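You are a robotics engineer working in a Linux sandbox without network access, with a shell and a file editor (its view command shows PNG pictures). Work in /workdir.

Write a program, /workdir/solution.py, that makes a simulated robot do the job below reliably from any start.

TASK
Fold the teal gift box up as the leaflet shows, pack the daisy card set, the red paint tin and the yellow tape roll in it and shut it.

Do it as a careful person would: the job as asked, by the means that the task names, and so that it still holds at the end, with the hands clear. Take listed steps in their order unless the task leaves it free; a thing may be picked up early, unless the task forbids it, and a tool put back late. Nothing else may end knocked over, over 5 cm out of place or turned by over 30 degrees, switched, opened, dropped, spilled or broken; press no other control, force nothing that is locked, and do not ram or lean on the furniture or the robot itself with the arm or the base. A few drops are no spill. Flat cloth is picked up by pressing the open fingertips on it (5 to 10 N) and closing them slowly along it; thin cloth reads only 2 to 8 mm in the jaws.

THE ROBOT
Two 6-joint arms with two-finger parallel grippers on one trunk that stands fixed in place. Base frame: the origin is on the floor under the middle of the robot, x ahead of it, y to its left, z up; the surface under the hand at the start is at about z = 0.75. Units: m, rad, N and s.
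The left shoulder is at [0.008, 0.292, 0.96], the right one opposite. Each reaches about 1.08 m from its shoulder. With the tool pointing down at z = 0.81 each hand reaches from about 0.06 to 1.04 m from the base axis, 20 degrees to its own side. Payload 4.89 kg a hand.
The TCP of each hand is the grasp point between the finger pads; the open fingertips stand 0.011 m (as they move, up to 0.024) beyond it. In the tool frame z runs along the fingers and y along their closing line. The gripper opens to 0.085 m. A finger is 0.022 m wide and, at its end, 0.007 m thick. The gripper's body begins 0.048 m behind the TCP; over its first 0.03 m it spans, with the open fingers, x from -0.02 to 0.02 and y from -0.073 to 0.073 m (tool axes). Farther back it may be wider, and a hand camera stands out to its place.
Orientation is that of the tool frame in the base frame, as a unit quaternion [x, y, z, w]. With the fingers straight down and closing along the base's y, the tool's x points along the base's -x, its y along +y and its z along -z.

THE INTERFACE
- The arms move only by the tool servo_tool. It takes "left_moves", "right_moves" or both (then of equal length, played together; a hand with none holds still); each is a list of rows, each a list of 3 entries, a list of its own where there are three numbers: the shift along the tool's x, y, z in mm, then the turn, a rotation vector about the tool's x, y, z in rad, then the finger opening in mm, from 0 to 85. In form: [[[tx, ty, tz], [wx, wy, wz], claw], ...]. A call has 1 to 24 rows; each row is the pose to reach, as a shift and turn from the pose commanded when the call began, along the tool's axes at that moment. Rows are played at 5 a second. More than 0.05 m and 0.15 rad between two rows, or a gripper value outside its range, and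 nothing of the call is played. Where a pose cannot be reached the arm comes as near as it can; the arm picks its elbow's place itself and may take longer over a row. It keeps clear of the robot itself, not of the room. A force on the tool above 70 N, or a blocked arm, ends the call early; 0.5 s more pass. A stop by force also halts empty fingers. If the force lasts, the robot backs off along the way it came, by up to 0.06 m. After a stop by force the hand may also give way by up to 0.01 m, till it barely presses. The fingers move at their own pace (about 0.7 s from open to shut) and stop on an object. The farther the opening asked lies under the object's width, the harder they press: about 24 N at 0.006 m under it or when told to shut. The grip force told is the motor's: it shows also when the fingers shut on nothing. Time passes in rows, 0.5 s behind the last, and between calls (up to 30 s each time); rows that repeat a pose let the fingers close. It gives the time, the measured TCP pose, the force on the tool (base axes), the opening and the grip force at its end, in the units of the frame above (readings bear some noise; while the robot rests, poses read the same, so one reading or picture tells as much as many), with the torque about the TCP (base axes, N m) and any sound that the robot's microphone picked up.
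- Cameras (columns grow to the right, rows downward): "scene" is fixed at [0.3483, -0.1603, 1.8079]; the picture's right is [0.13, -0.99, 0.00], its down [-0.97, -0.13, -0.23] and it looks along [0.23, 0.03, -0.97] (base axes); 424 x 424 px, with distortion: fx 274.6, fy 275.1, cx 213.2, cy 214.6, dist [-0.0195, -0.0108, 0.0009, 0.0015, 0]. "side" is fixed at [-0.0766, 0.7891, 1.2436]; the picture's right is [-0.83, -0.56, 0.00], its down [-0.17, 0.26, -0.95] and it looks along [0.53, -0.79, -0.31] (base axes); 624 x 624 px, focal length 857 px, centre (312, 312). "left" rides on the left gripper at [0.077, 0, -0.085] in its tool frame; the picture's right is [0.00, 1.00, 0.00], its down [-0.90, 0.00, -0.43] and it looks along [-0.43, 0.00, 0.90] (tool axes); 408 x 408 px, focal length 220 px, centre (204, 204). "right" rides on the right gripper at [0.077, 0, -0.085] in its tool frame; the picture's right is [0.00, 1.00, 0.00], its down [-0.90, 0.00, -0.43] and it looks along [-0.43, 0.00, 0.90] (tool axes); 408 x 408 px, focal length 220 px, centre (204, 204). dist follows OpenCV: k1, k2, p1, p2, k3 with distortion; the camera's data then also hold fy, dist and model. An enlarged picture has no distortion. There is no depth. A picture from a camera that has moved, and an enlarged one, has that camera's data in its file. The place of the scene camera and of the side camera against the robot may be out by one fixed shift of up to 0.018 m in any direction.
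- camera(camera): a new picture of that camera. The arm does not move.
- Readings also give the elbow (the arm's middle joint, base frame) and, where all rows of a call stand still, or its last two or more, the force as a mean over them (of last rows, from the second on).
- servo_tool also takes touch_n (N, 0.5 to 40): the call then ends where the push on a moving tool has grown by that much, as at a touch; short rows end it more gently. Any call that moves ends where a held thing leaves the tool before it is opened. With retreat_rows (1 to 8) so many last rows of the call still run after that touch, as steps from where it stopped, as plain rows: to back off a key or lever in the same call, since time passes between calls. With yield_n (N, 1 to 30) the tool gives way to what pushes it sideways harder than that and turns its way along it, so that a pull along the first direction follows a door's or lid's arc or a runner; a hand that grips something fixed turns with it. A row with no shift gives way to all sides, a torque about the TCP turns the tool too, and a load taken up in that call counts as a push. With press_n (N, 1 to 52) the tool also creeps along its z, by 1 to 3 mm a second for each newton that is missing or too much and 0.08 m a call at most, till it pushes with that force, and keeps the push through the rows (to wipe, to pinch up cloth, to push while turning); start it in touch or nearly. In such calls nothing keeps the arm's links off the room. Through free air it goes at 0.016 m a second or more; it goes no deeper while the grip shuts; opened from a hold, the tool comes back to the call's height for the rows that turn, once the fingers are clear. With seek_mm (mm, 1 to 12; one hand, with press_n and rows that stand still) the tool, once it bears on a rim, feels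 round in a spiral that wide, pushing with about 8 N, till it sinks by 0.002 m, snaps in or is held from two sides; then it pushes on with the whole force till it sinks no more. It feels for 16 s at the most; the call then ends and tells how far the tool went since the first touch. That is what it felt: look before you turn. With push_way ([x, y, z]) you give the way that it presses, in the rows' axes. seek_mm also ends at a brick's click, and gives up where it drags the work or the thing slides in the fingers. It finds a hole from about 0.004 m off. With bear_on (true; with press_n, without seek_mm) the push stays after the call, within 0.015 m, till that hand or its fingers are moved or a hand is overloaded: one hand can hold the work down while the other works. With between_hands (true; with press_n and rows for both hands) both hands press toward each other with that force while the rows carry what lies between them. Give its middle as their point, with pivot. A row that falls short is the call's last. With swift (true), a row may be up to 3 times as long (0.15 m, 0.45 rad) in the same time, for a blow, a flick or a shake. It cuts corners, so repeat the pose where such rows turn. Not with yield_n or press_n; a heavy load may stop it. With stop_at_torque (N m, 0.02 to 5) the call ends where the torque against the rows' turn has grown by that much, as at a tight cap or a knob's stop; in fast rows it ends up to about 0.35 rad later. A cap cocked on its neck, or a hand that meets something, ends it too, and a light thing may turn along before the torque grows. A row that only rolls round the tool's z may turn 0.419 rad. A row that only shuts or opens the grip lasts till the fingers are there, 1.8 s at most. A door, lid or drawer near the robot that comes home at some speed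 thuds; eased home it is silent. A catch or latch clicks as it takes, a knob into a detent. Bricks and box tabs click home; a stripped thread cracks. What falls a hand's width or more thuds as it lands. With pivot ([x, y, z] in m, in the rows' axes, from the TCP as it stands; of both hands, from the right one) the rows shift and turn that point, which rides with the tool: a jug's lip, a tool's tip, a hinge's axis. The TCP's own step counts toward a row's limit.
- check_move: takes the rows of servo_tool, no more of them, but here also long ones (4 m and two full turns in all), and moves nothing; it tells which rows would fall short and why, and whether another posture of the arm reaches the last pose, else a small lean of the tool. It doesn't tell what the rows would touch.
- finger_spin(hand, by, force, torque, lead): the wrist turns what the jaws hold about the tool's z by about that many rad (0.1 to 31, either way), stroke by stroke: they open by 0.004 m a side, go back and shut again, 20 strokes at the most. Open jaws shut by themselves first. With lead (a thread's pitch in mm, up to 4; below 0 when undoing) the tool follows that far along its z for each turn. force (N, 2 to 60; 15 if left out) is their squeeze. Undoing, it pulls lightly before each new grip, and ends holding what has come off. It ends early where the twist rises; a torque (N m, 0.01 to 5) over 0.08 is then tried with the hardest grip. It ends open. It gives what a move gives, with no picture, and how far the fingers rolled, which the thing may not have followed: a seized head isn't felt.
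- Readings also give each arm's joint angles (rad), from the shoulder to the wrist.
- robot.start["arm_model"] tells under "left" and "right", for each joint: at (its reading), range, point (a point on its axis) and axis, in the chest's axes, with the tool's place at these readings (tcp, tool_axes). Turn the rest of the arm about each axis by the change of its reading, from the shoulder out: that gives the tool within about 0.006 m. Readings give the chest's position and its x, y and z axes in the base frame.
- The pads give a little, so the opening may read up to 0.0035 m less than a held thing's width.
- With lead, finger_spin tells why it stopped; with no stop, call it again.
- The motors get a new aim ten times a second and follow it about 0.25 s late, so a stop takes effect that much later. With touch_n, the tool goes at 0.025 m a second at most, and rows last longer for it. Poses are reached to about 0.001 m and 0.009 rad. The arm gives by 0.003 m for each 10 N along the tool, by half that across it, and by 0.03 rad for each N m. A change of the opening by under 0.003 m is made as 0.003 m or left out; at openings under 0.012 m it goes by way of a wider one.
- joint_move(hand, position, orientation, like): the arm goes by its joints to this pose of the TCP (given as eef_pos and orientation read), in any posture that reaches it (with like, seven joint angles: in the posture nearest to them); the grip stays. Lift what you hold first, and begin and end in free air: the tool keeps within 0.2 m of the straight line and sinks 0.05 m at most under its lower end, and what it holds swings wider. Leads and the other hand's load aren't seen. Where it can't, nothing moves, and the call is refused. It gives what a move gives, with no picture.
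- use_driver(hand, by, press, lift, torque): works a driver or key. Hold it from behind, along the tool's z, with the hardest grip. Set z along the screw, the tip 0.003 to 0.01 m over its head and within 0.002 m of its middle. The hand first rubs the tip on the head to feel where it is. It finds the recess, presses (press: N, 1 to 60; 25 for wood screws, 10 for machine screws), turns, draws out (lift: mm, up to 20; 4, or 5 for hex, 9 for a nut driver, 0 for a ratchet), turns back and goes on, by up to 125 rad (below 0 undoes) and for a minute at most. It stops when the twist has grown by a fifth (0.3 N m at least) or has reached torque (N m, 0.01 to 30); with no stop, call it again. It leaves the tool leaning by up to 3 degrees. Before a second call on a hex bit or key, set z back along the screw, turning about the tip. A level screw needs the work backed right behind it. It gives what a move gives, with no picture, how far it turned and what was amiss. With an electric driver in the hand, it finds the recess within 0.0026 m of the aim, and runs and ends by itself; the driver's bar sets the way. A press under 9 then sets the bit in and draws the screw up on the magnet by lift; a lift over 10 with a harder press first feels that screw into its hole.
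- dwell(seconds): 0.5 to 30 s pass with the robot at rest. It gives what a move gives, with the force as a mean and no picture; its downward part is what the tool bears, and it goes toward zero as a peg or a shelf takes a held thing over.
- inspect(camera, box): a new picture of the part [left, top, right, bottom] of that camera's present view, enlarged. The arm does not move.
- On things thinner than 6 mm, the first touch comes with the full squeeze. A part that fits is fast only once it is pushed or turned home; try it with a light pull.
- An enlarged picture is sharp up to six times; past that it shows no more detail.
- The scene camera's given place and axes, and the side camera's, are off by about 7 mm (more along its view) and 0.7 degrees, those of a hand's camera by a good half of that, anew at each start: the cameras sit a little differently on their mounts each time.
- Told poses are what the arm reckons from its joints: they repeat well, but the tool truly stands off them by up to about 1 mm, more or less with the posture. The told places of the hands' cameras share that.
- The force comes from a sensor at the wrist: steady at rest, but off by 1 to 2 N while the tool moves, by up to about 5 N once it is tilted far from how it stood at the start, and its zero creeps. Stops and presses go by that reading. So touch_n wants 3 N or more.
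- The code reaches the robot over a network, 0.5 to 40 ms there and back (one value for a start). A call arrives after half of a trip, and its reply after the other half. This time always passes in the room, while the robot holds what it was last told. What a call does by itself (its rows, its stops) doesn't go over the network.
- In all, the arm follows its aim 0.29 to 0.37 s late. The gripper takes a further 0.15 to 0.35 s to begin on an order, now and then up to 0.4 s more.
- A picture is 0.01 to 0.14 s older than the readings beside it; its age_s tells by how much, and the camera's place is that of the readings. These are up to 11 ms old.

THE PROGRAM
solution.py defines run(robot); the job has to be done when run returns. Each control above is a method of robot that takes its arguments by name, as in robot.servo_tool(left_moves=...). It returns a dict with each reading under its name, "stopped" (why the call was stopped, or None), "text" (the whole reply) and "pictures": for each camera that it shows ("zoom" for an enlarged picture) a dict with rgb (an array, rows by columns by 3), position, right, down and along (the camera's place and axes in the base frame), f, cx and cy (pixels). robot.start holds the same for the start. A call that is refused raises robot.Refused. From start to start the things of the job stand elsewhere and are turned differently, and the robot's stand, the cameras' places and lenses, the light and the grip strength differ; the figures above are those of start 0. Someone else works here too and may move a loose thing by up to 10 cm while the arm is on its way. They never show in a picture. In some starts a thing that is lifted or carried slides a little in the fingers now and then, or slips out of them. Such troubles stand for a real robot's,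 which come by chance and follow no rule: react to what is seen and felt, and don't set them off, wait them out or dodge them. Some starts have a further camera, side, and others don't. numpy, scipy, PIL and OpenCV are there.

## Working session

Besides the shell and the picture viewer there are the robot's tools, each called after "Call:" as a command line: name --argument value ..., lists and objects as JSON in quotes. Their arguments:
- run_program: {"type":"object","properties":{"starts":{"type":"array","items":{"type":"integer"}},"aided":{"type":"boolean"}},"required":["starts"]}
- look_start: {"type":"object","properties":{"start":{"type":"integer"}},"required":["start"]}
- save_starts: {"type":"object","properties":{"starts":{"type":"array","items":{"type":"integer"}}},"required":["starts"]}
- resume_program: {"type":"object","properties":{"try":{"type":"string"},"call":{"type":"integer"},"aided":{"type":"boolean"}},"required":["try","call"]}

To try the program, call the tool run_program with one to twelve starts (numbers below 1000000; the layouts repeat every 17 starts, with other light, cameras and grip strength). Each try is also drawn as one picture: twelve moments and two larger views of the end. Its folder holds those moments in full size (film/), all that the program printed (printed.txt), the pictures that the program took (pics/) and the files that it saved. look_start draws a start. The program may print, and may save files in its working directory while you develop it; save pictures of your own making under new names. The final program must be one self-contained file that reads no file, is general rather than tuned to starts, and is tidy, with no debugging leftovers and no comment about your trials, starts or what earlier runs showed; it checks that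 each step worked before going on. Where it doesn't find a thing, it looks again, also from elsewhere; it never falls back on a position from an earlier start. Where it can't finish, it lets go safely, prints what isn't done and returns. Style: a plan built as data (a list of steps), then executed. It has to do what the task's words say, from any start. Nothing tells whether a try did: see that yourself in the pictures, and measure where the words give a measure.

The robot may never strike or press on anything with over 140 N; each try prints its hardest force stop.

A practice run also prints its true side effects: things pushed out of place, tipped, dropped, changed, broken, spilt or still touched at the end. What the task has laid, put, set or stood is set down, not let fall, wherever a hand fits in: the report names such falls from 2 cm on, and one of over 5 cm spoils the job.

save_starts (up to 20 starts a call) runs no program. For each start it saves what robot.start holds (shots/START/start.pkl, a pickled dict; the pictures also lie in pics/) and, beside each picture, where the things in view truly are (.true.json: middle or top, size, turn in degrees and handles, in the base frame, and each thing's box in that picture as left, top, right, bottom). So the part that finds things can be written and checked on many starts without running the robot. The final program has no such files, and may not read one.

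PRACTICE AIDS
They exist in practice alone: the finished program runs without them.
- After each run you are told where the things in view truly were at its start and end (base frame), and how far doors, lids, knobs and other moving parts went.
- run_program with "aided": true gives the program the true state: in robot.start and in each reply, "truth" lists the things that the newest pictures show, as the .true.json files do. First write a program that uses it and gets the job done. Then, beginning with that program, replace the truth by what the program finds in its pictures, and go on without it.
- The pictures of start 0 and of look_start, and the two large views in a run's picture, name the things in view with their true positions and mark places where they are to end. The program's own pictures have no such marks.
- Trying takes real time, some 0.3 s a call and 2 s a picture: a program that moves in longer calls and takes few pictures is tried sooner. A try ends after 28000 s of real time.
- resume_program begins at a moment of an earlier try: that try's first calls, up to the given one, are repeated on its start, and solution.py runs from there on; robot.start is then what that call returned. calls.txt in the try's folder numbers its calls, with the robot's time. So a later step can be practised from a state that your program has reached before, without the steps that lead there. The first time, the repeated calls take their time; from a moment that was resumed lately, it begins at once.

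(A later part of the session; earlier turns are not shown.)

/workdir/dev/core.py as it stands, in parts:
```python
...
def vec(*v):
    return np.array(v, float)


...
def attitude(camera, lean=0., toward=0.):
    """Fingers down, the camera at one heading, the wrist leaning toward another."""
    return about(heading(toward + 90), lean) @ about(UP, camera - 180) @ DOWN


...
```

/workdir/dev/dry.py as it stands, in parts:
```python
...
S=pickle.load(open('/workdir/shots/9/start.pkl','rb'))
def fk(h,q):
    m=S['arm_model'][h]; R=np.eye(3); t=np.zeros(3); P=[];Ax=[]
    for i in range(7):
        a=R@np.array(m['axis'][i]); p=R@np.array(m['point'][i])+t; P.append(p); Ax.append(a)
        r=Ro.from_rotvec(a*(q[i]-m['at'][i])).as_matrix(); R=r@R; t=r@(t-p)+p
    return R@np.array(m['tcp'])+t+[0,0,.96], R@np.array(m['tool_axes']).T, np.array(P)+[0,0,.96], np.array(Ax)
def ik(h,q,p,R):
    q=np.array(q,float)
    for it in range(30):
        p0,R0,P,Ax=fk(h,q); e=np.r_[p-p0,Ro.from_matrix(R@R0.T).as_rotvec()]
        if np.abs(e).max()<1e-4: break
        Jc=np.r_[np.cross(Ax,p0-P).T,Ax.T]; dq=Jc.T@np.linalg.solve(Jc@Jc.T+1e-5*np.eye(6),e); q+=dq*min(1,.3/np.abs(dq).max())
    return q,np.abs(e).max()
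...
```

Call:
run_program --starts '[7,8,10,11]' --aided true

```text
start 7: the program ran to its end; ended at 228 s after 123 calls; force stops 0; side effects: gift box is still touched; picture: runs/046_start7/film.png
truly, at the start (base frame, m): teal gift box middle [0.694, -0.129, 0.751], turned -71.0 degrees; daisy card set middle [0.589, 0.074, 0.759], turned -150.0 degrees; teal gift box inside top [0.695, -0.129, 0.753], turned -71.0 degrees; red paint tin middle [0.463, 0.009, 0.76], turned 65.0 degrees; yellow tape roll middle [0.466, -0.146, 0.759], turned 21.0 degrees; teal gift box right front ear middle [0.646, -0.263, 0.751], turned to 0.0 degrees (shut 90.0, open 0.0); teal gift box inner wall middle [0.569, -0.173, 0.751], turned to 0.0 degrees (shut 90.0, open 0.0); teal gift box wall top middle [0.589, -0.166, 0.751], turned to -0.0 degrees (shut 90.0, open 0.0); teal gift box front wall middle [0.61, -0.158, 0.751], turned to -0.0 degrees (shut 90.0, open 0.0); teal gift box right side middle [0.73, -0.234, 0.751], turned to 0.0 degrees (shut 90.0, open 0.0); teal gift box left back ear middle [0.74, 0.004, 0.751], turned to 0.0 degrees (shut 90.0, open 0.0); teal gift box left lid wing middle [0.825, 0.023, 0.751], turned to 0.0 degrees (shut 90.0, open 0.0); teal gift box left side middle [0.657, -0.025, 0.751], turned to 0.0 degrees (shut 90.0, open 0.0); teal gift box left front ear middle [0.573, -0.054, 0.751], turned to 0.0 degrees (shut 90.0, open 0.0); teal gift box right back ear middle [0.813, -0.205, 0.751], turned to 0.0 degrees (shut 90.0, open 0.0); teal gift box back wall middle [0.777, -0.1, 0.751], turned to -0.0 degrees (shut 90.0, open 0.0)
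truly, at the end (base frame, m): teal gift box middle [0.563, 0.048, 0.751], turned -4.0 degrees; daisy card set middle [0.421, 0.47, 0.759], turned -180.0 degrees; teal gift box inside top [0.563, 0.05, 0.753], turned -4.0 degrees; red paint tin middle [0.422, 0.575, 0.76], turned 180.0 degrees; yellow tape roll middle [0.422, 0.676, 0.759], turned 65.0 degrees; teal gift box front wall middle [0.557, -0.04, 0.752], turned to 0.0 degrees (shut 90.0, open 0.0); teal gift box wall top middle [0.555, -0.062, 0.752], turned to -0.0 degrees (shut 90.0, open 0.0); teal gift box inner wall middle [0.554, -0.084, 0.752], turned to -0.0 degrees (shut 90.0, open 0.0); teal gift box left side middle [0.453, 0.056, 0.751], turned to 0.0 degrees (shut 90.0, open 0.0); teal gift box right side middle [0.674, 0.041, 0.751], turned to 0.0 degrees (shut 90.0, open 0.0); teal gift box back wall middle [0.569, 0.137, 0.751], turned to 0.0 degrees (shut 90.0, open 0.0); teal gift box left front ear middle [0.447, -0.033, 0.752], turned to 0.2 degrees (shut 90.0, open 0.0); teal gift box right front ear middle [0.667, -0.048, 0.752], turned to 0.0 degrees (shut 90.0, open 0.0); teal gift box left back ear middle [0.459, 0.143, 0.752], turned to 0.3 degrees (shut 90.0, open 0.0); teal gift box right back ear middle [0.679, 0.128, 0.752], turned to 0.0 degrees (shut 90.0, open 0.0); teal gift box lid middle [0.575, 0.219, 0.752], turned to 0.0 degrees (shut 90.0, open 0.0)
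truly, parts that move: teal gift box right front ear turns from 90 (shut) to 0 (open) degrees: 0 at the start, 0 to 0 on the way, 0 at the end; teal gift box inner wall turns from 90 (shut) to 0 (open) degrees: 0 at the start, 0 to 0 on the way, -0 at the end; teal gift box wall top turns from 90 (shut) to 0 (open) degrees: -0 at the start, -0 to -0 on the way, -0 at the end; teal gift box front wall turns from 90 (shut) to 0 (open) degrees: -0 at the start, -0 to -0 on the way, 0 at the end; teal gift box right side turns from 90 (shut) to 0 (open) degrees: 0 at the start, 0 to 0 on the way, 0 at the end; teal gift box left back ear turns from 90 (shut) to 0 (open) degrees: 0 at the start, 0 to 0.3 on the way, 0.3 at the end; teal gift box left lid wing turns from 90 (shut) to 0 (open) degrees: 0 at the start, 0 to 0 on the way, -0 at the end; teal gift box left side turns from 90 (shut) to 0 (open) degrees: 0 at the start, 0 to 0 on the way, 0 at the end
FAILED 4 fold up the left side its check failed

start 8: the program ran to its end; ended at 370 s after 193 calls; force stops 0; side effects: none; picture: runs/046_start8/film.png
truly, at the start (base frame, m): teal gift box middle [0.67, -0.156, 0.751], turned -78.0 degrees; daisy card set middle [0.43, -0.248, 0.759], turned 90.0 degrees; teal gift box inside top [0.671, -0.155, 0.753], turned -78.0 degrees; red paint tin middle [0.669, 0.002, 0.76], turned 12.0 degrees; yellow tape roll middle [0.315, -0.401, 0.759], turned 11.0 degrees; teal gift box left side middle [0.646, -0.047, 0.751], turned to 0.0 degrees (shut 90.0, open 0.0); teal gift box left back ear middle [0.732, -0.029, 0.751], turned to 0.0 degrees (shut 90.0, open 0.0); teal gift box left front ear middle [0.559, -0.067, 0.751], turned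 to 0.0 degrees (shut 90.0, open 0.0); teal gift box left lid wing middle [0.818, -0.02, 0.751], turned to 0.0 degrees (shut 90.0, open 0.0); teal gift box back wall middle [0.756, -0.137, 0.751], turned to -0.0 degrees (shut 90.0, open 0.0); teal gift box front wall middle [0.583, -0.174, 0.751], turned to -0.0 degrees (shut 90.0, open 0.0); teal gift box wall top middle [0.562, -0.179, 0.751], turned to -0.0 degrees (shut 90.0, open 0.0); teal gift box inner wall middle [0.54, -0.184, 0.751], turned to 0.0 degrees (shut 90.0, open 0.0); teal gift box lid middle [0.837, -0.119, 0.751], turned to 0.0 degrees (shut 90.0, open 0.0); teal gift box right front ear middle [0.606, -0.282, 0.751], turned to 0.0 degrees (shut 90.0, open 0.0); teal gift box lid flap middle [0.914, -0.102, 0.751], turned to 0.0 degrees (shut 90.0, open 0.0)
truly, at the end (base frame, m): teal gift box middle [0.566, 0.049, 0.752], turned -2.0 degrees; daisy card set middle [0.431, 0.469, 0.759], turned -180.0 degrees; teal gift box inside top [0.566, 0.051, 0.753], turned -2.0 degrees; red paint tin middle [0.433, 0.575, 0.76], turned 0.0 degrees; yellow tape roll middle [0.315, -0.401, 0.759], turned 11.0 degrees; teal gift box inner wall middle [0.563, -0.032, 0.8], turned to 71.5 degrees (shut 90.0, open 0.0); teal gift box back wall middle [0.57, 0.138, 0.752], turned to -0.0 degrees (shut 90.0, open 0.0); teal gift box wall top middle [0.562, -0.045, 0.785], turned to 16.5 degrees (shut 90.0, open 0.0); teal gift box right back ear middle [0.641, 0.114, 0.772], turned to 85.3 degrees (shut 90.0, open 0.0); teal gift box left back ear middle [0.498, 0.121, 0.772], turned to 81.0 degrees (shut 90.0, open 0.0); teal gift box front wall middle [0.563, -0.032, 0.767], turned to 51.5 degrees (shut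 90.0, open 0.0); teal gift box right side middle [0.659, 0.045, 0.771], turned to 85.1 degrees (shut 90.0, open 0.0); teal gift box left side middle [0.473, 0.053, 0.771], turned to 85.0 degrees (shut 90.0, open 0.0); teal gift box right front ear middle [0.633, -0.022, 0.772], turned to 82.9 degrees (shut 90.0, open 0.0); teal gift box left front ear middle [0.494, -0.015, 0.772], turned to 85.4 degrees (shut 90.0, open 0.0); teal gift box lid middle [0.573, 0.22, 0.751], turned to 0.0 degrees (shut 90.0, open 0.0)
truly, parts that move: teal gift box left side turns from 90 (shut) to 0 (open) degrees: 0 at the start, 0 to 161.5 on the way, 85 at the end; teal gift box left back ear turns from 90 (shut) to 0 (open) degrees: 0 at the start, -78.9 to 153.1 on the way, 81 at the end; teal gift box left front ear turns from 90 (shut) to 0 (open) degrees: 0 at the start, -78.9 to 154.9 on the way, 85.4 at the end; teal gift box left lid wing turns from 90 (shut) to 0 (open) degrees: 0 at the start, -0.1 to 0.1 on the way, 0.1 at the end; teal gift box back wall turns from 90 (shut) to 0 (open) degrees: -0 at the start, -0 to 2.1 on the way, -0 at the end; teal gift box front wall turns from 90 (shut) to 0 (open) degrees: -0 at the start, -0 to 90.5 on the way, 51.5 at the end; teal gift box wall top turns from 90 (shut) to 0 (open) degrees: -0 at the start, -0 to 37.3 on the way, 16.5 at the end; teal gift box inner wall turns from 90 (shut) to 0 (open) degrees: 0 at the start, 0 to 124.7 on the way, 71.5 at the end
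FAILED 11 roll the inner wall over till its tabs click its check failed

start 10: the program ran to its end; ended at 643 s after 339 calls; force stops 0; side effects: none; picture: runs/046_start10/film.png
truly, at the start (base frame, m): teal gift box middle [0.706, -0.097, 0.751], turned -89.0 degrees; daisy card set middle [0.547, 0.098, 0.759], turned -27.0 degrees; teal gift box inside top [0.708, -0.097, 0.753], turned -89.0 degrees; red paint tin middle [0.66, 0.072, 0.76], turned 7.0 degrees; yellow tape roll middle [0.475, -0.239, 0.759], turned 15.0 degrees; leaflet middle [0.878, -0.499, 0.883], turned -102.0 degrees; teal gift box left front ear middle [0.615, 0.011, 0.751], turned to 0.0 degrees (shut 90.0, open 0.0); teal gift box right side middle [0.709, -0.208, 0.751], turned to 0.0 degrees (shut 90.0, open 0.0); teal gift box right front ear middle [0.62, -0.209, 0.751], turned to 0.0 degrees (shut 90.0, open 0.0); teal gift box left side middle [0.704, 0.014, 0.751], turned to 0.0 degrees (shut 90.0, open 0.0); teal gift box right back ear middle [0.797, -0.205, 0.751], turned to 0.0 degrees (shut 90.0, open 0.0); teal gift box inner wall middle [0.574, -0.1, 0.751], turned to 0.0 degrees (shut 90.0, open 0.0); teal gift box wall top middle [0.596, -0.1, 0.751], turned to -0.0 degrees (shut 90.0, open 0.0); teal gift box front wall middle [0.618, -0.099, 0.751], turned to -0.0 degrees (shut 90.0, open 0.0); teal gift box left back ear middle [0.791, 0.015, 0.751], turned to 0.0 degrees (shut 90.0, open 0.0); teal gift box right lid wing middle [0.883, -0.194, 0.751], turned to 0.0 degrees (shut 90.0, open 0.0)
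truly, at the end (base frame, m): teal gift box middle [0.558, 0.037, 0.751], turned -2.0 degrees; daisy card set middle [0.467, 0.514, 0.759], turned 0.0 degrees; teal gift box inside top [0.558, 0.039, 0.753], turned -2.0 degrees; red paint tin middle [0.434, 0.571, 0.76], turned 0.0 degrees; yellow tape roll middle [0.434, 0.674, 0.759], turned 63.0 degrees; teal gift box lid flap middle [0.566, 0.236, 0.871], turned to 48.4 degrees (shut 90.0, open 0.0); teal gift box left lid wing middle [0.48, 0.183, 0.828], turned to 101.5 degrees (shut 90.0, open 0.0); teal gift box lid middle [0.564, 0.186, 0.816], turned to 0.4 degrees (shut 90.0, open 0.0); teal gift box right lid wing middle [0.648, 0.175, 0.828], turned to 101.5 degrees (shut 90.0, open 0.0); teal gift box back wall middle [0.561, 0.121, 0.764], turned to 38.9 degrees (shut 90.0, open 0.0); teal gift box left back ear middle [0.491, 0.108, 0.77], turned to 84.7 degrees (shut 90.0, open 0.0); teal gift box wall top middle [0.555, -0.029, 0.789], turned to 91.1 degrees (shut 90.0, open 0.0)
truly, parts that move: teal gift box left front ear turns from 90 (shut) to 0 (open) degrees: 0 at the start, -78.9 to 153.4 on the way, 89.5 at the end; teal gift box right side turns from 90 (shut) to 0 (open) degrees: 0 at the start, 0 to 160.7 on the way, 89 at the end; teal gift box right front ear turns from 90 (shut) to 0 (open) degrees: 0 at the start, -78.3 to 154.9 on the way, 89.5 at the end; teal gift box left side turns from 90 (shut) to 0 (open) degrees: 0 at the start, 0 to 161.5 on the way, 89.7 at the end; teal gift box right back ear turns from 90 (shut) to 0 (open) degrees: 0 at the start, -78.3 to 153.3 on the way, 83.8 at the end; teal gift box inner wall turns from 90 (shut) to 0 (open) degrees: 0 at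 the start, 0 to 129.8 on the way, 87.9 at the end; teal gift box wall top turns from 90 (shut) to 0 (open) degrees: -0 at the start, -0 to 95.2 on the way, 91.1 at the end; teal gift box front wall turns from 90 (shut) to 0 (open) degrees: -0 at the start, -0 to 90.8 on the way, 89.2 at the end
FAILED 18 pack the daisy card set the daisy card set could not be picked up

start 11: the program ran to its end; ended at 518 s after 551 calls; force stops 0; side effects: none; picture: runs/046_start11/film.png
truly, at the start (base frame, m): teal gift box middle [0.436, -0.357, 0.751], turned -26.0 degrees; daisy card set middle [0.527, 0.064, 0.759], turned 21.0 degrees; teal gift box inside top [0.437, -0.355, 0.753], turned -26.0 degrees; red paint tin middle [0.643, -0.051, 0.76], turned -84.0 degrees; yellow tape roll middle [0.434, -0.007, 0.759], turned 119.0 degrees; teal gift box right front ear middle [0.497, -0.485, 0.751], turned to 0.0 degrees (shut 90.0, open 0.0); teal gift box front wall middle [0.398, -0.436, 0.751], turned to -0.0 degrees (shut 90.0, open 0.0); teal gift box wall top middle [0.388, -0.457, 0.751], turned to -0.0 degrees (shut 90.0, open 0.0); teal gift box inner wall middle [0.379, -0.476, 0.751], turned to 0.0 degrees (shut 90.0, open 0.0); teal gift box right side middle [0.536, -0.405, 0.751], turned to 0.0 degrees (shut 90.0, open 0.0); teal gift box right back ear middle [0.574, -0.326, 0.751], turned to 0.0 degrees (shut 90.0, open 0.0); teal gift box back wall middle [0.475, -0.277, 0.751], turned to -0.0 degrees (shut 90.0, open 0.0); teal gift box left front ear middle [0.298, -0.389, 0.751], turned to 0.0 degrees (shut 90.0, open 0.0); teal gift box left side middle [0.337, -0.309, 0.751], turned to 0.0 degrees (shut 90.0,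 open 0.0); teal gift box left back ear middle [0.375, -0.23, 0.751], turned to 0.0 degrees (shut 90.0, open 0.0); teal gift box right lid wing middle [0.603, -0.244, 0.751], turned to 0.0 degrees (shut 90.0, open 0.0)
truly, at the end (base frame, m): teal gift box middle [0.436, -0.357, 0.751], turned -26.0 degrees; daisy card set middle [0.43, 0.47, 0.759], turned 0.0 degrees; teal gift box inside top [0.437, -0.355, 0.753], turned -26.0 degrees; red paint tin middle [0.431, 0.575, 0.76], turned 0.0 degrees; yellow tape roll middle [0.434, 0.675, 0.759], turned 164.0 degrees; teal gift box back wall middle [0.475, -0.277, 0.751], turned to -0.0 degrees (shut 90.0, open 0.0); teal gift box lid middle [0.511, -0.203, 0.751], turned to 0.0 degrees (shut 90.0, open 0.0); teal gift box left back ear middle [0.375, -0.23, 0.751], turned to 0.0 degrees (shut 90.0, open 0.0); teal gift box right back ear middle [0.574, -0.326, 0.751], turned to 0.0 degrees (shut 90.0, open 0.0); teal gift box left side middle [0.337, -0.309, 0.751], turned to 0.0 degrees (shut 90.0, open 0.0); teal gift box right side middle [0.536, -0.405, 0.751], turned to 0.0 degrees (shut 90.0, open 0.0); teal gift box left lid wing middle [0.421, -0.156, 0.751], turned to 0.0 degrees (shut 90.0, open 0.0); teal gift box right lid wing middle [0.603, -0.244, 0.751], turned to 0.0 degrees (shut 90.0, open 0.0); teal gift box front wall middle [0.398, -0.436, 0.751], turned to -0.0 degrees (shut 90.0, open 0.0); teal gift box wall top middle [0.388, -0.457, 0.751], turned to -0.0 degrees (shut 90.0, open 0.0); teal gift box lid flap middle [0.545, -0.132, 0.751], turned to 0.0 degrees (shut 90.0, open 0.0)
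truly, parts that move: teal gift box right front ear turns from 90 (shut) to 0 (open) degrees: 0 at the start, 0 to 0 on the way, 0 at the end; teal gift box front wall turns from 90 (shut) to 0 (open) degrees: -0 at the start, -0 to -0 on the way, -0 at the end; teal gift box wall top turns from 90 (shut) to 0 (open) degrees: -0 at the start, -0 to -0 on the way, -0 at the end; teal gift box inner wall turns from 90 (shut) to 0 (open) degrees: 0 at the start, 0 to 0 on the way, 0 at the end; teal gift box right side turns from 90 (shut) to 0 (open) degrees: 0 at the start, 0 to 0 on the way, 0 at the end; teal gift box right back ear turns from 90 (shut) to 0 (open) degrees: 0 at the start, 0 to 0 on the way, 0 at the end; teal gift box back wall turns from 90 (shut) to 0 (open) degrees: -0 at the start, -0 to -0 on the way, -0 at the end; teal gift box left front ear turns from 90 (shut) to 0 (open) degrees: 0 at the start, 0 to 0 on the way, 0 at the end
y/_core/arrayprint.py", line 469, in <lambda>
    'float': lambda: FloatingFormat(
                     ~~~~~~~~~~~~~~^
        data, precision, floatmode, suppress, sign, legacy=legacy),
        ^^^^^^^^^^^^^^^^^^^^^^^^^^^^^^^^^^^^^^^^^^^^^^^^^^^^^^^^^^
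    self.fillFormat(data)
    ~~~~~~~~~~~~~~~^^^^^^
    max_val = np.max(abs_non_zero)
RecursionError: maximum recursion depth exceeded
```

```bash
cd /workdir; echo ==7; sed -n '/STEP 3/,$p' runs/046_start7/notes.txt | cut -c1-150; echo ==8; grep bite runs/046_start8/notes.txt; sed -n '/STEP 10/,$p' runs/046_start8/notes.txt | cut -c1-150; echo == 10;  grep bite runs/046_start10/notes.txt; sed -n '/STEP 10/,$p' runs/046_start10/notes.txt | cut -c1-150 | sed -E 's/(LBE|LFE|RBE|RFE)=[-0-9]+ //g' | head -70; echo ==11; sed -n '/STEP 1 /,$p' runs/046_start11/notes.txt | head -6 | cut -c1-220
```

```text
==7
[81 150s] STEP 3 line up the hand cameras
[103 188s]    mounts 0.9 [-0.5  2.1  0.4 -1.6 -0.2  1.3] [-0.6 -1.3 -1.4 -1.  -1.2  2.6] err[0.5 1.  0.6] 
[103 188s] STEP 4 fold up the left side
[107 196s]    share right 99 
[107 196s]    located [564.   50.1  -3.5]  err[1.  1.5 0.7] 
[114 208s]    share left 85 
[114 208s]    located [563.5  49.9  -3.6]  err[0.5 1.3 0.6] 
[118 220s]    folded [-1.6  1.3  8.7] 
[122 228s]    share left 81 
[122 228s]    located [563.2  49.9  -3.6]  err[0.2 1.5 0.5] 
[122 228s]    amiss its check failed 
[123 228s]    failed  err[0.2 1.5 0.5]
==8
[94 181s]    bite 17.1 32.5 19.7 
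[104 203s]    bite 13.1 30.8 12.4 
[152 296s] STEP 10 raise the front wall
[155 298s]    share right 75 
[155 298s]    located [572.5  45.4  -2.9] LBE=81 LFE=85 LS=83 RBE=85 RFE=83 RS=81 err[ 0.9 -0.6  0.1] 
[167 324s]    under FW=8 IW=3 LBE=81 LFE=85 LS=85 RBE=85 RFE=83 RS=81 WT=4 err[ 1.7 -3.6 -0.4]
[170 332s]    front pinch 3.3 
[177 346s]    share right 71 
[177 346s]    located [571.9  48.1  -1.8] FW=24 IW=51 LBE=81 LFE=85 LS=84 RBE=85 RFE=83 RS=81 err[1.9 0.1 0.7] 
[177 346s] STEP 11 roll the inner wall over till its tabs click
[180 354s]    level [ 1.2 -3.2  3. ] FW=87 IW=80 LBE=81 LFE=89 LS=84 RBE=85 RFE=89 RS=81 WT=6 err[ 2.1 -0.5  0.5]
[182 356s]    roll 30.9 [ 2.2 -1.3  3.6] FW=89 IW=103 LBE=81 LFE=89 LS=84 RBE=85 RFE=89 RS=81 WT=9 err[ 2.1 -0.7  0.5]
[184 359s]    roll 24.0 [0.4 2.3 8.1] FW=90 IW=122 LBE=81 LFE=90 LS=84 RBE=85 RFE=90 RS=82 WT=12 err[ 2.1 -0.5  0.5]
[186 361s]    roll 19.5 [-2.3 11.  12.3] FW=90 IW=123 LBE=81 LFE=90 LS=84 RBE=85 RFE=90 RS=84 WT=26 err[ 2.1 -0.3  0.5]
[188 362s]    rolled 15.3 [-0.3  7.8  5.5] FW=90 IW=125 LBE=81 LFE=90 LS=86 RBE=85 RFE=90 RS=85 WT=37 err[ 2.1 -0.1  0.5]
[192 370s]    amiss its check failed 
[193 370s]    failed FW=52 IW=72 LBE=81 LFE=85 LS=85 RBE=85 RFE=83 RS=85 WT=16 err[ 5.2 -1.1  0.3]
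== 10
[127 232s]    bite 16.8 32.3 18.0 
[137 254s]    bite 11.9 30.4 12.9 
[185 344s] STEP 10 raise the front wall
[188 346s]    share right 75 
[188 346s]    located [571.3  39.5  -2.9] LS=81 RS=83 err[-0.1 -1.3 -0. ] 
[200 370s]    under FW=7 IW=2 LS=84 RS=83 WT=3 err[ 2.7 -5.1 -0.7]
[203 378s]    front pinch 3.3 
[210 392s]    share right 73 
[210 392s]    located [567.7  42.8  -2.1] FW=23 IW=52 LS=82 RS=82 err[ 0.5 -1.4  0.2] 
[210 392s] STEP 11 roll the inner wall over till its tabs click
[213 401s]    level [-1.2 -2.4  0.9] FW=85 IW=85 LS=81 RS=82 WT=7 err[ 0.7 -1.4  0.2]
[215 403s]    roll 29.7 [1.5 0.  3. ] FW=85 IW=109 LS=82 RS=82 WT=10 err[ 0.7 -1.4  0.2]
[216 405s]    TEXT stopped in row 6 (right hand): the held thing left the tool; the commanded pose is now the measured one
[218 406s]    roll 23.5 [0.  7.7 3.4] FW=90 IW=130 LS=85 RS=85 WT=10 err[ 0.7 -1.4  0.2]
[220 408s]    roll 17.6 [ 1.1 17.5  5.6] FW=91 IW=127 LS=86 RS=86 WT=29 err[ 0.7 -1.4  0.2]
[222 410s]    rolled 10.3 [ 1.2  8.6 -0.3] FW=91 IW=124 LS=86 RS=86 WT=52 err[ 1.1 -1.2 -0.1]
[229 420s]    pressed 9.2 [ 0.2  1.6 47. ] [ 67.7 -67.8  42.6] FW=90 IW=107 LS=88 RS=88 WT=73 err[3.  0.7 0.3]
[230 421s]    TEXT heard: click, click
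[231 421s]    opened 12.8 [-0.6  0.4 49.3] [ 67.8 -67.8  40.1] FW=89 IW=86 LS=90 RS=90 WT=95 err[3.  0.9 0.1]
[235 428s] STEP 12 raise the back wall
[239 437s]    share right 76 
[239 437s]    located [562.2  40.9  -2.4] FW=89 IW=85 LS=90 RS=90 WT=94 err[ 1.  -1.1  0.1] 
[250 464s]    back up [ 0.9 -0.7  1. ] BW=89 FW=89 IW=88 L=10 LS=90 RS=89 WT=91 err[1.4 2.9 0.1]
[254 472s]    share left 48 
[254 472s]    located [560.7  36.5  -2.5] BW=39 FW=89 IW=88 LS=90 RS=89 WT=91 err[-0.1 -1.5 -0. ] 
[254 472s] STEP 13 bend the left wing
[259 485s]    bent 3.3 BW=62 FW=89 IW=88 LLW=120 LS=90 RS=89 WT=91 err[ 0.1 -1.5 -0.2]
[262 491s] STEP 14 fold in the left wing
[267 509s]    squeezed 5.9 BW=68 FW=89 IW=88 LLW=172 LS=90 RS=89 WT=91 err[-0.1 -1.5 -0. ]
[268 513s] STEP 15 bend the right wing
[273 525s]    bent 3.3 BW=61 FW=89 IW=88 LS=90 RLW=119 RS=89 WT=91 err[ 0.1 -1.5  0.1]
[276 531s] STEP 16 fold in the right wing
[281 550s]    squeezed 5.5 BW=68 FW=89 IW=88 LS=90 RLW=172 RS=89 WT=91 err[ 0.5 -1.5 -0. ]
[282 554s] STEP 17 fold in the flap
[287 565s]    bent 3.3 BW=33 FW=89 IW=88 L=2 LF=96 LS=90 RS=89 WT=91 err[ 0.5 -1.5 -0. ]
[290 571s] STEP 18 pack the daisy card set
[296 582s]    see pastel True [433.6 470.3  -0.4] err[-0.4  0.3 -0.4] 
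[302 590s]    see pastel True [466.6 514.1  -0.2] err[-0.4  0.1 -0.2] 
[305 593s]    see pastel True [466.4 514.4  -0.5] err[-0.6  0.4 -0.5] 
[311 602s]    see pastel True [466.5 514.4  -0.5] err[-0.5  0.4 -0.5] 
[317 611s]    see pastel True [466.7 514.3  -0.5] err[-0.3  0.3 -0.5] 
[323 619s]    see pastel True [466.6 514.5  -0.5] err[-0.4  0.5 -0.5] 
[329 628s]    see pastel True [466.7 514.3  -0.4] err[-0.3  0.3 -0.4] 
[338 643s]    amiss the daisy card set could not be picked up 
[339 643s]    failed BW=39 LF=48 LLW=102 RLW=102 WT=91 err[ 2.4 -0.5 -0.5]
==11
[59 102s] STEP 1 bring the blank in front of the robot
[61 110s]    TEXT left hand out of reach, approached as far as the arm can: row 16 (row 16: the arm would meet the other arm; short by 0.019 m and 0.052 rad)
[62 111s]    TEXT left hand out of reach, approached as far as the arm can: row 1 (row 1: the arm would meet the other arm; short by 0.02 m and 0.035 rad)
[63 112s]    TEXT left hand out of reach, approached as far as the arm can: row 1 (row 1: the arm would meet the other arm; short by 0.04 m and 0.052 rad)
[64 113s]    TEXT left hand out of reach, approached as far as the arm can: row 1 (row 1: the arm would meet the other arm; short by 0.035 m and 0.035 rad)
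[65 114s]    TEXT left hand out of reach, approached as far as the arm can: row 1 (row 1: the arm would meet the other arm; short by 0.035 m and 0.035 rad)
```

```bash
cd /workdir; grep -E '^(11[5-8]) ' runs/046_start7/log.txt | cut -c1-75;  grep -E '^(9[1-4]) ' runs/046_start8/log.txt | cut -c1-75; grep -E '^(11[5-8]) ' runs/045_start7/log.txt | cut -c1-75
cat > /tmp/r.py <<'E'
import sys
sys.argv=[0,'pass']; exec(open('/workdir/dev/dry.py').read())
for x,y in ((315,-401),(340,-292),(380,-292),(420,-292),(300,-520),(330,-540)):
  for z in (777,920):
    q=np.array(S['right_joint angles']); p0,R0=fk('right',q)[:2]
    for f in np.linspace(0,1,8): q,e=ik('right',q,p0+f*(vec(x,y,z)/1000-p0),attitude(180))
    print(x,y,z,q.round(2),e.round(4))
print(S['arm_model']['right']['range'])
E
python3 /tmp/r.py; python3 dev/lay.py | cut -c1-200
```

```text
115 servo_tool t=210.8 [418.6  77.9 780.4] F[-0.3 -0.5 -0.4] w0.0 q[0.487, 
116 servo_tool t=212.9 [435.7  76.9 775.8] F[-4.4 -0.2  8.1] w0.0 q[0.471, 
117 servo_tool t=215.0 [428.4  77.9 786.4] F[-0.7 -0.2  1.3] w39.7 q[0.654,
118 servo_tool t=220.3 [525.4  71.8 777.6] F[-1.6  1.3  8.7] w40.0 q[0.429,
92 servo_tool t=176.4 [429.2  77.1 778.9] F[-0.1 -0.1  0.4] w0.0 q[0.48, 0.
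93 servo_tool t=178.5 [442.1  76.7 773.9] F[-17.2   1.1   9.3] w0.0 q[0.466
94 servo_tool t=181.0 [453.3  76.  798.9] F[-17.3   3.5   9.3] w0.0 q[0.459
115 servo_tool t=211.8 [421.7  80.9 778.7] F[-0.4  0.1  0. ] w0.0 q[0.48, 0
116 servo_tool t=212.9 [426.1  80.4 773.5] F[-2.1  0.3  2.7] w0.0 q[0.476, 
117 servo_tool t=214.2 [430.8  80.4 773.5] F[ 0.2 -0.5  1.5] w0.0 q[0.471, 
118 servo_tool t=216.9 [443.6  79.3 798. ] F[-14.8   1.3   6. ] w0.0 q[0.45
315 -401 777 [-0.5 -0.1  0.   2.8  2.8  1.6 -0.5] 0.0
315 -401 920 [-0.5 -0.6  0.   2.6  1.9  1.6 -0.5] 0.0
340 -292 777 [-0.   0.1  0.   2.7  2.8  1.6 -0. ] 0.0001
340 -292 920 [-0.  -0.4  0.   2.5  2.1  1.6 -0. ] 0.0
380 -292 777 [-0.   0.1  0.   2.6  2.7  1.6 -0. ] 0.0
380 -292 920 [-0.  -0.3  0.   2.4  2.1  1.6 -0. ] 0.0
420 -292 777 [-0.   0.2  0.   2.5  2.7  1.6 -0. ] 0.0
420 -292 920 [-0.  -0.2  0.   2.3  2.2  1.6 -0. ] 0.0
300 -520 777 [-0.9 -0.   0.   2.8  2.8  1.6 -0.9] 0.0
300 -520 920 [-0.9 -0.6  0.   2.6  2.   1.6 -0.9] 0.0
330 -540 777 [-0.9  0.1  0.   2.7  2.8  1.6 -0.9] 0.0001
330 -540 920 [-0.9 -0.5  0.   2.5  2.   1.6 -0.9] 0.0
[[-2.96706, 2.96706], [-1.65806, 1.95477], [0.0, 0.0], [0.03491, 2.86234], [-1.15192, 4.76475], [-2.96706, 2.96706], [-3.05433, 3.05433]]
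0 dais [0.385, 0.001] [0.078, 0.055, 0.018] 161 | red  [0.7, 0.033] [0.074, 0.049, 0.02] -59 | yell [0.632, -0.427] [0.044, 0.044, 0.019] 10 | leaf [0.81, -0.554] [0.42, 0.193, 0.265] -102 [0.183, 0.1
1 dais [0.602, 0.002] [0.078, 0.055, 0.018] -171 | red  [0.7, 0.017] [0.074, 0.049, 0.02] 66 | yell [0.699, -0.16] [0.044, 0.044, 0.019] 113 | leaf [0.808, -0.433] [0.42, 0.193, 0.265] -102 [0.183, 0.
2 dais [0.441, -0.012] [0.078, 0.055, 0.018] 61 | red  [0.741, 0.097] [0.074, 0.049, 0.02] 37 | yell [0.409, -0.402] [0.044, 0.044, 0.019] 133 | leaf [0.889, -0.552] [0.42, 0.193, 0.265] -102 [0.183, 
3 dais [0.457, 0.112]  169 | red  [0.636, 0.155]  167 | yell [0.534, -0.362]  26 [0.183, 0.138, 0.003]
4 dais [0.547, 0.1]  107 | red  [0.673, 0.088]  -64 | yell [0.436, -0.158]  -96 [0.183, 0.138, 0.003]
5 dais [0.512, 0.139]  -79 | red  [0.619, 0.129]  38 | yell [0.53, -0.381]  -93 | leaf [0.805, -0.498]  -101 [0.183, 0.138, 0.003]
6 dais [0.575, 0.126]  -11 | red  [0.782, 0.001]  166 | yell [0.773, -0.157]  -66 | leaf [0.822, -0.456]  -84 [0.183, 0.138, 0.003]
7 dais [0.589, 0.074]  -150 | red  [0.463, 0.009]  65 | yell [0.466, -0.146]  21 [0.183, 0.138, 0.003]
8 dais [0.43, -0.248]  90 | red  [0.669, 0.002]  12 | yell [0.315, -0.401]  11 [0.183, 0.138, 0.003]
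9 dais [0.406, -0.076]  -8 | red  [0.681, 0.016]  17 | yell [0.62, -0.418]  82 | leaf [0.84, -0.6]  -101 [0.183, 0.138, 0.003]
10 dais [0.547, 0.098]  -27 | red  [0.66, 0.072]  7 | yell [0.475, -0.239]  15 | leaf [0.878, -0.499]  -102 [0.183, 0.138, 0.003]
11 dais [0.527, 0.064]  21 | red  [0.643, -0.051]  -84 | yell [0.434, -0.007]  119 [0.183, 0.138, 0.003]
12 dais [0.401, 0.045]  25 | red  [0.642, 0.051]  -36 | yell [0.447, -0.442]  108 | leaf [0.802, -0.533]  -98 [0.183, 0.138, 0.003]
13 dais [0.385, 0.015]  -100 | red  [0.419, -0.151]  -31 | yell [0.641, -0.32]  -123 [0.183, 0.138, 0.003]
14 dais [0.566, 0.042]  34 | red  [0.715, 0.036]  153 | yell [0.616, -0.395]  -61 [0.183, 0.138, 0.003]
15 dais [0.403, 0.013]  44 | red  [0.688, 0.096]  -144 | yell [0.398, -0.135]  91 [0.183, 0.138, 0.003]
16 dais [0.31, -0.058]  67 | red  [0.565, 0.074]  65 | yell [0.414, -0.316]  158 | leaf [0.811, -0.533]  -105 [0.183, 0.138, 0.003]
```

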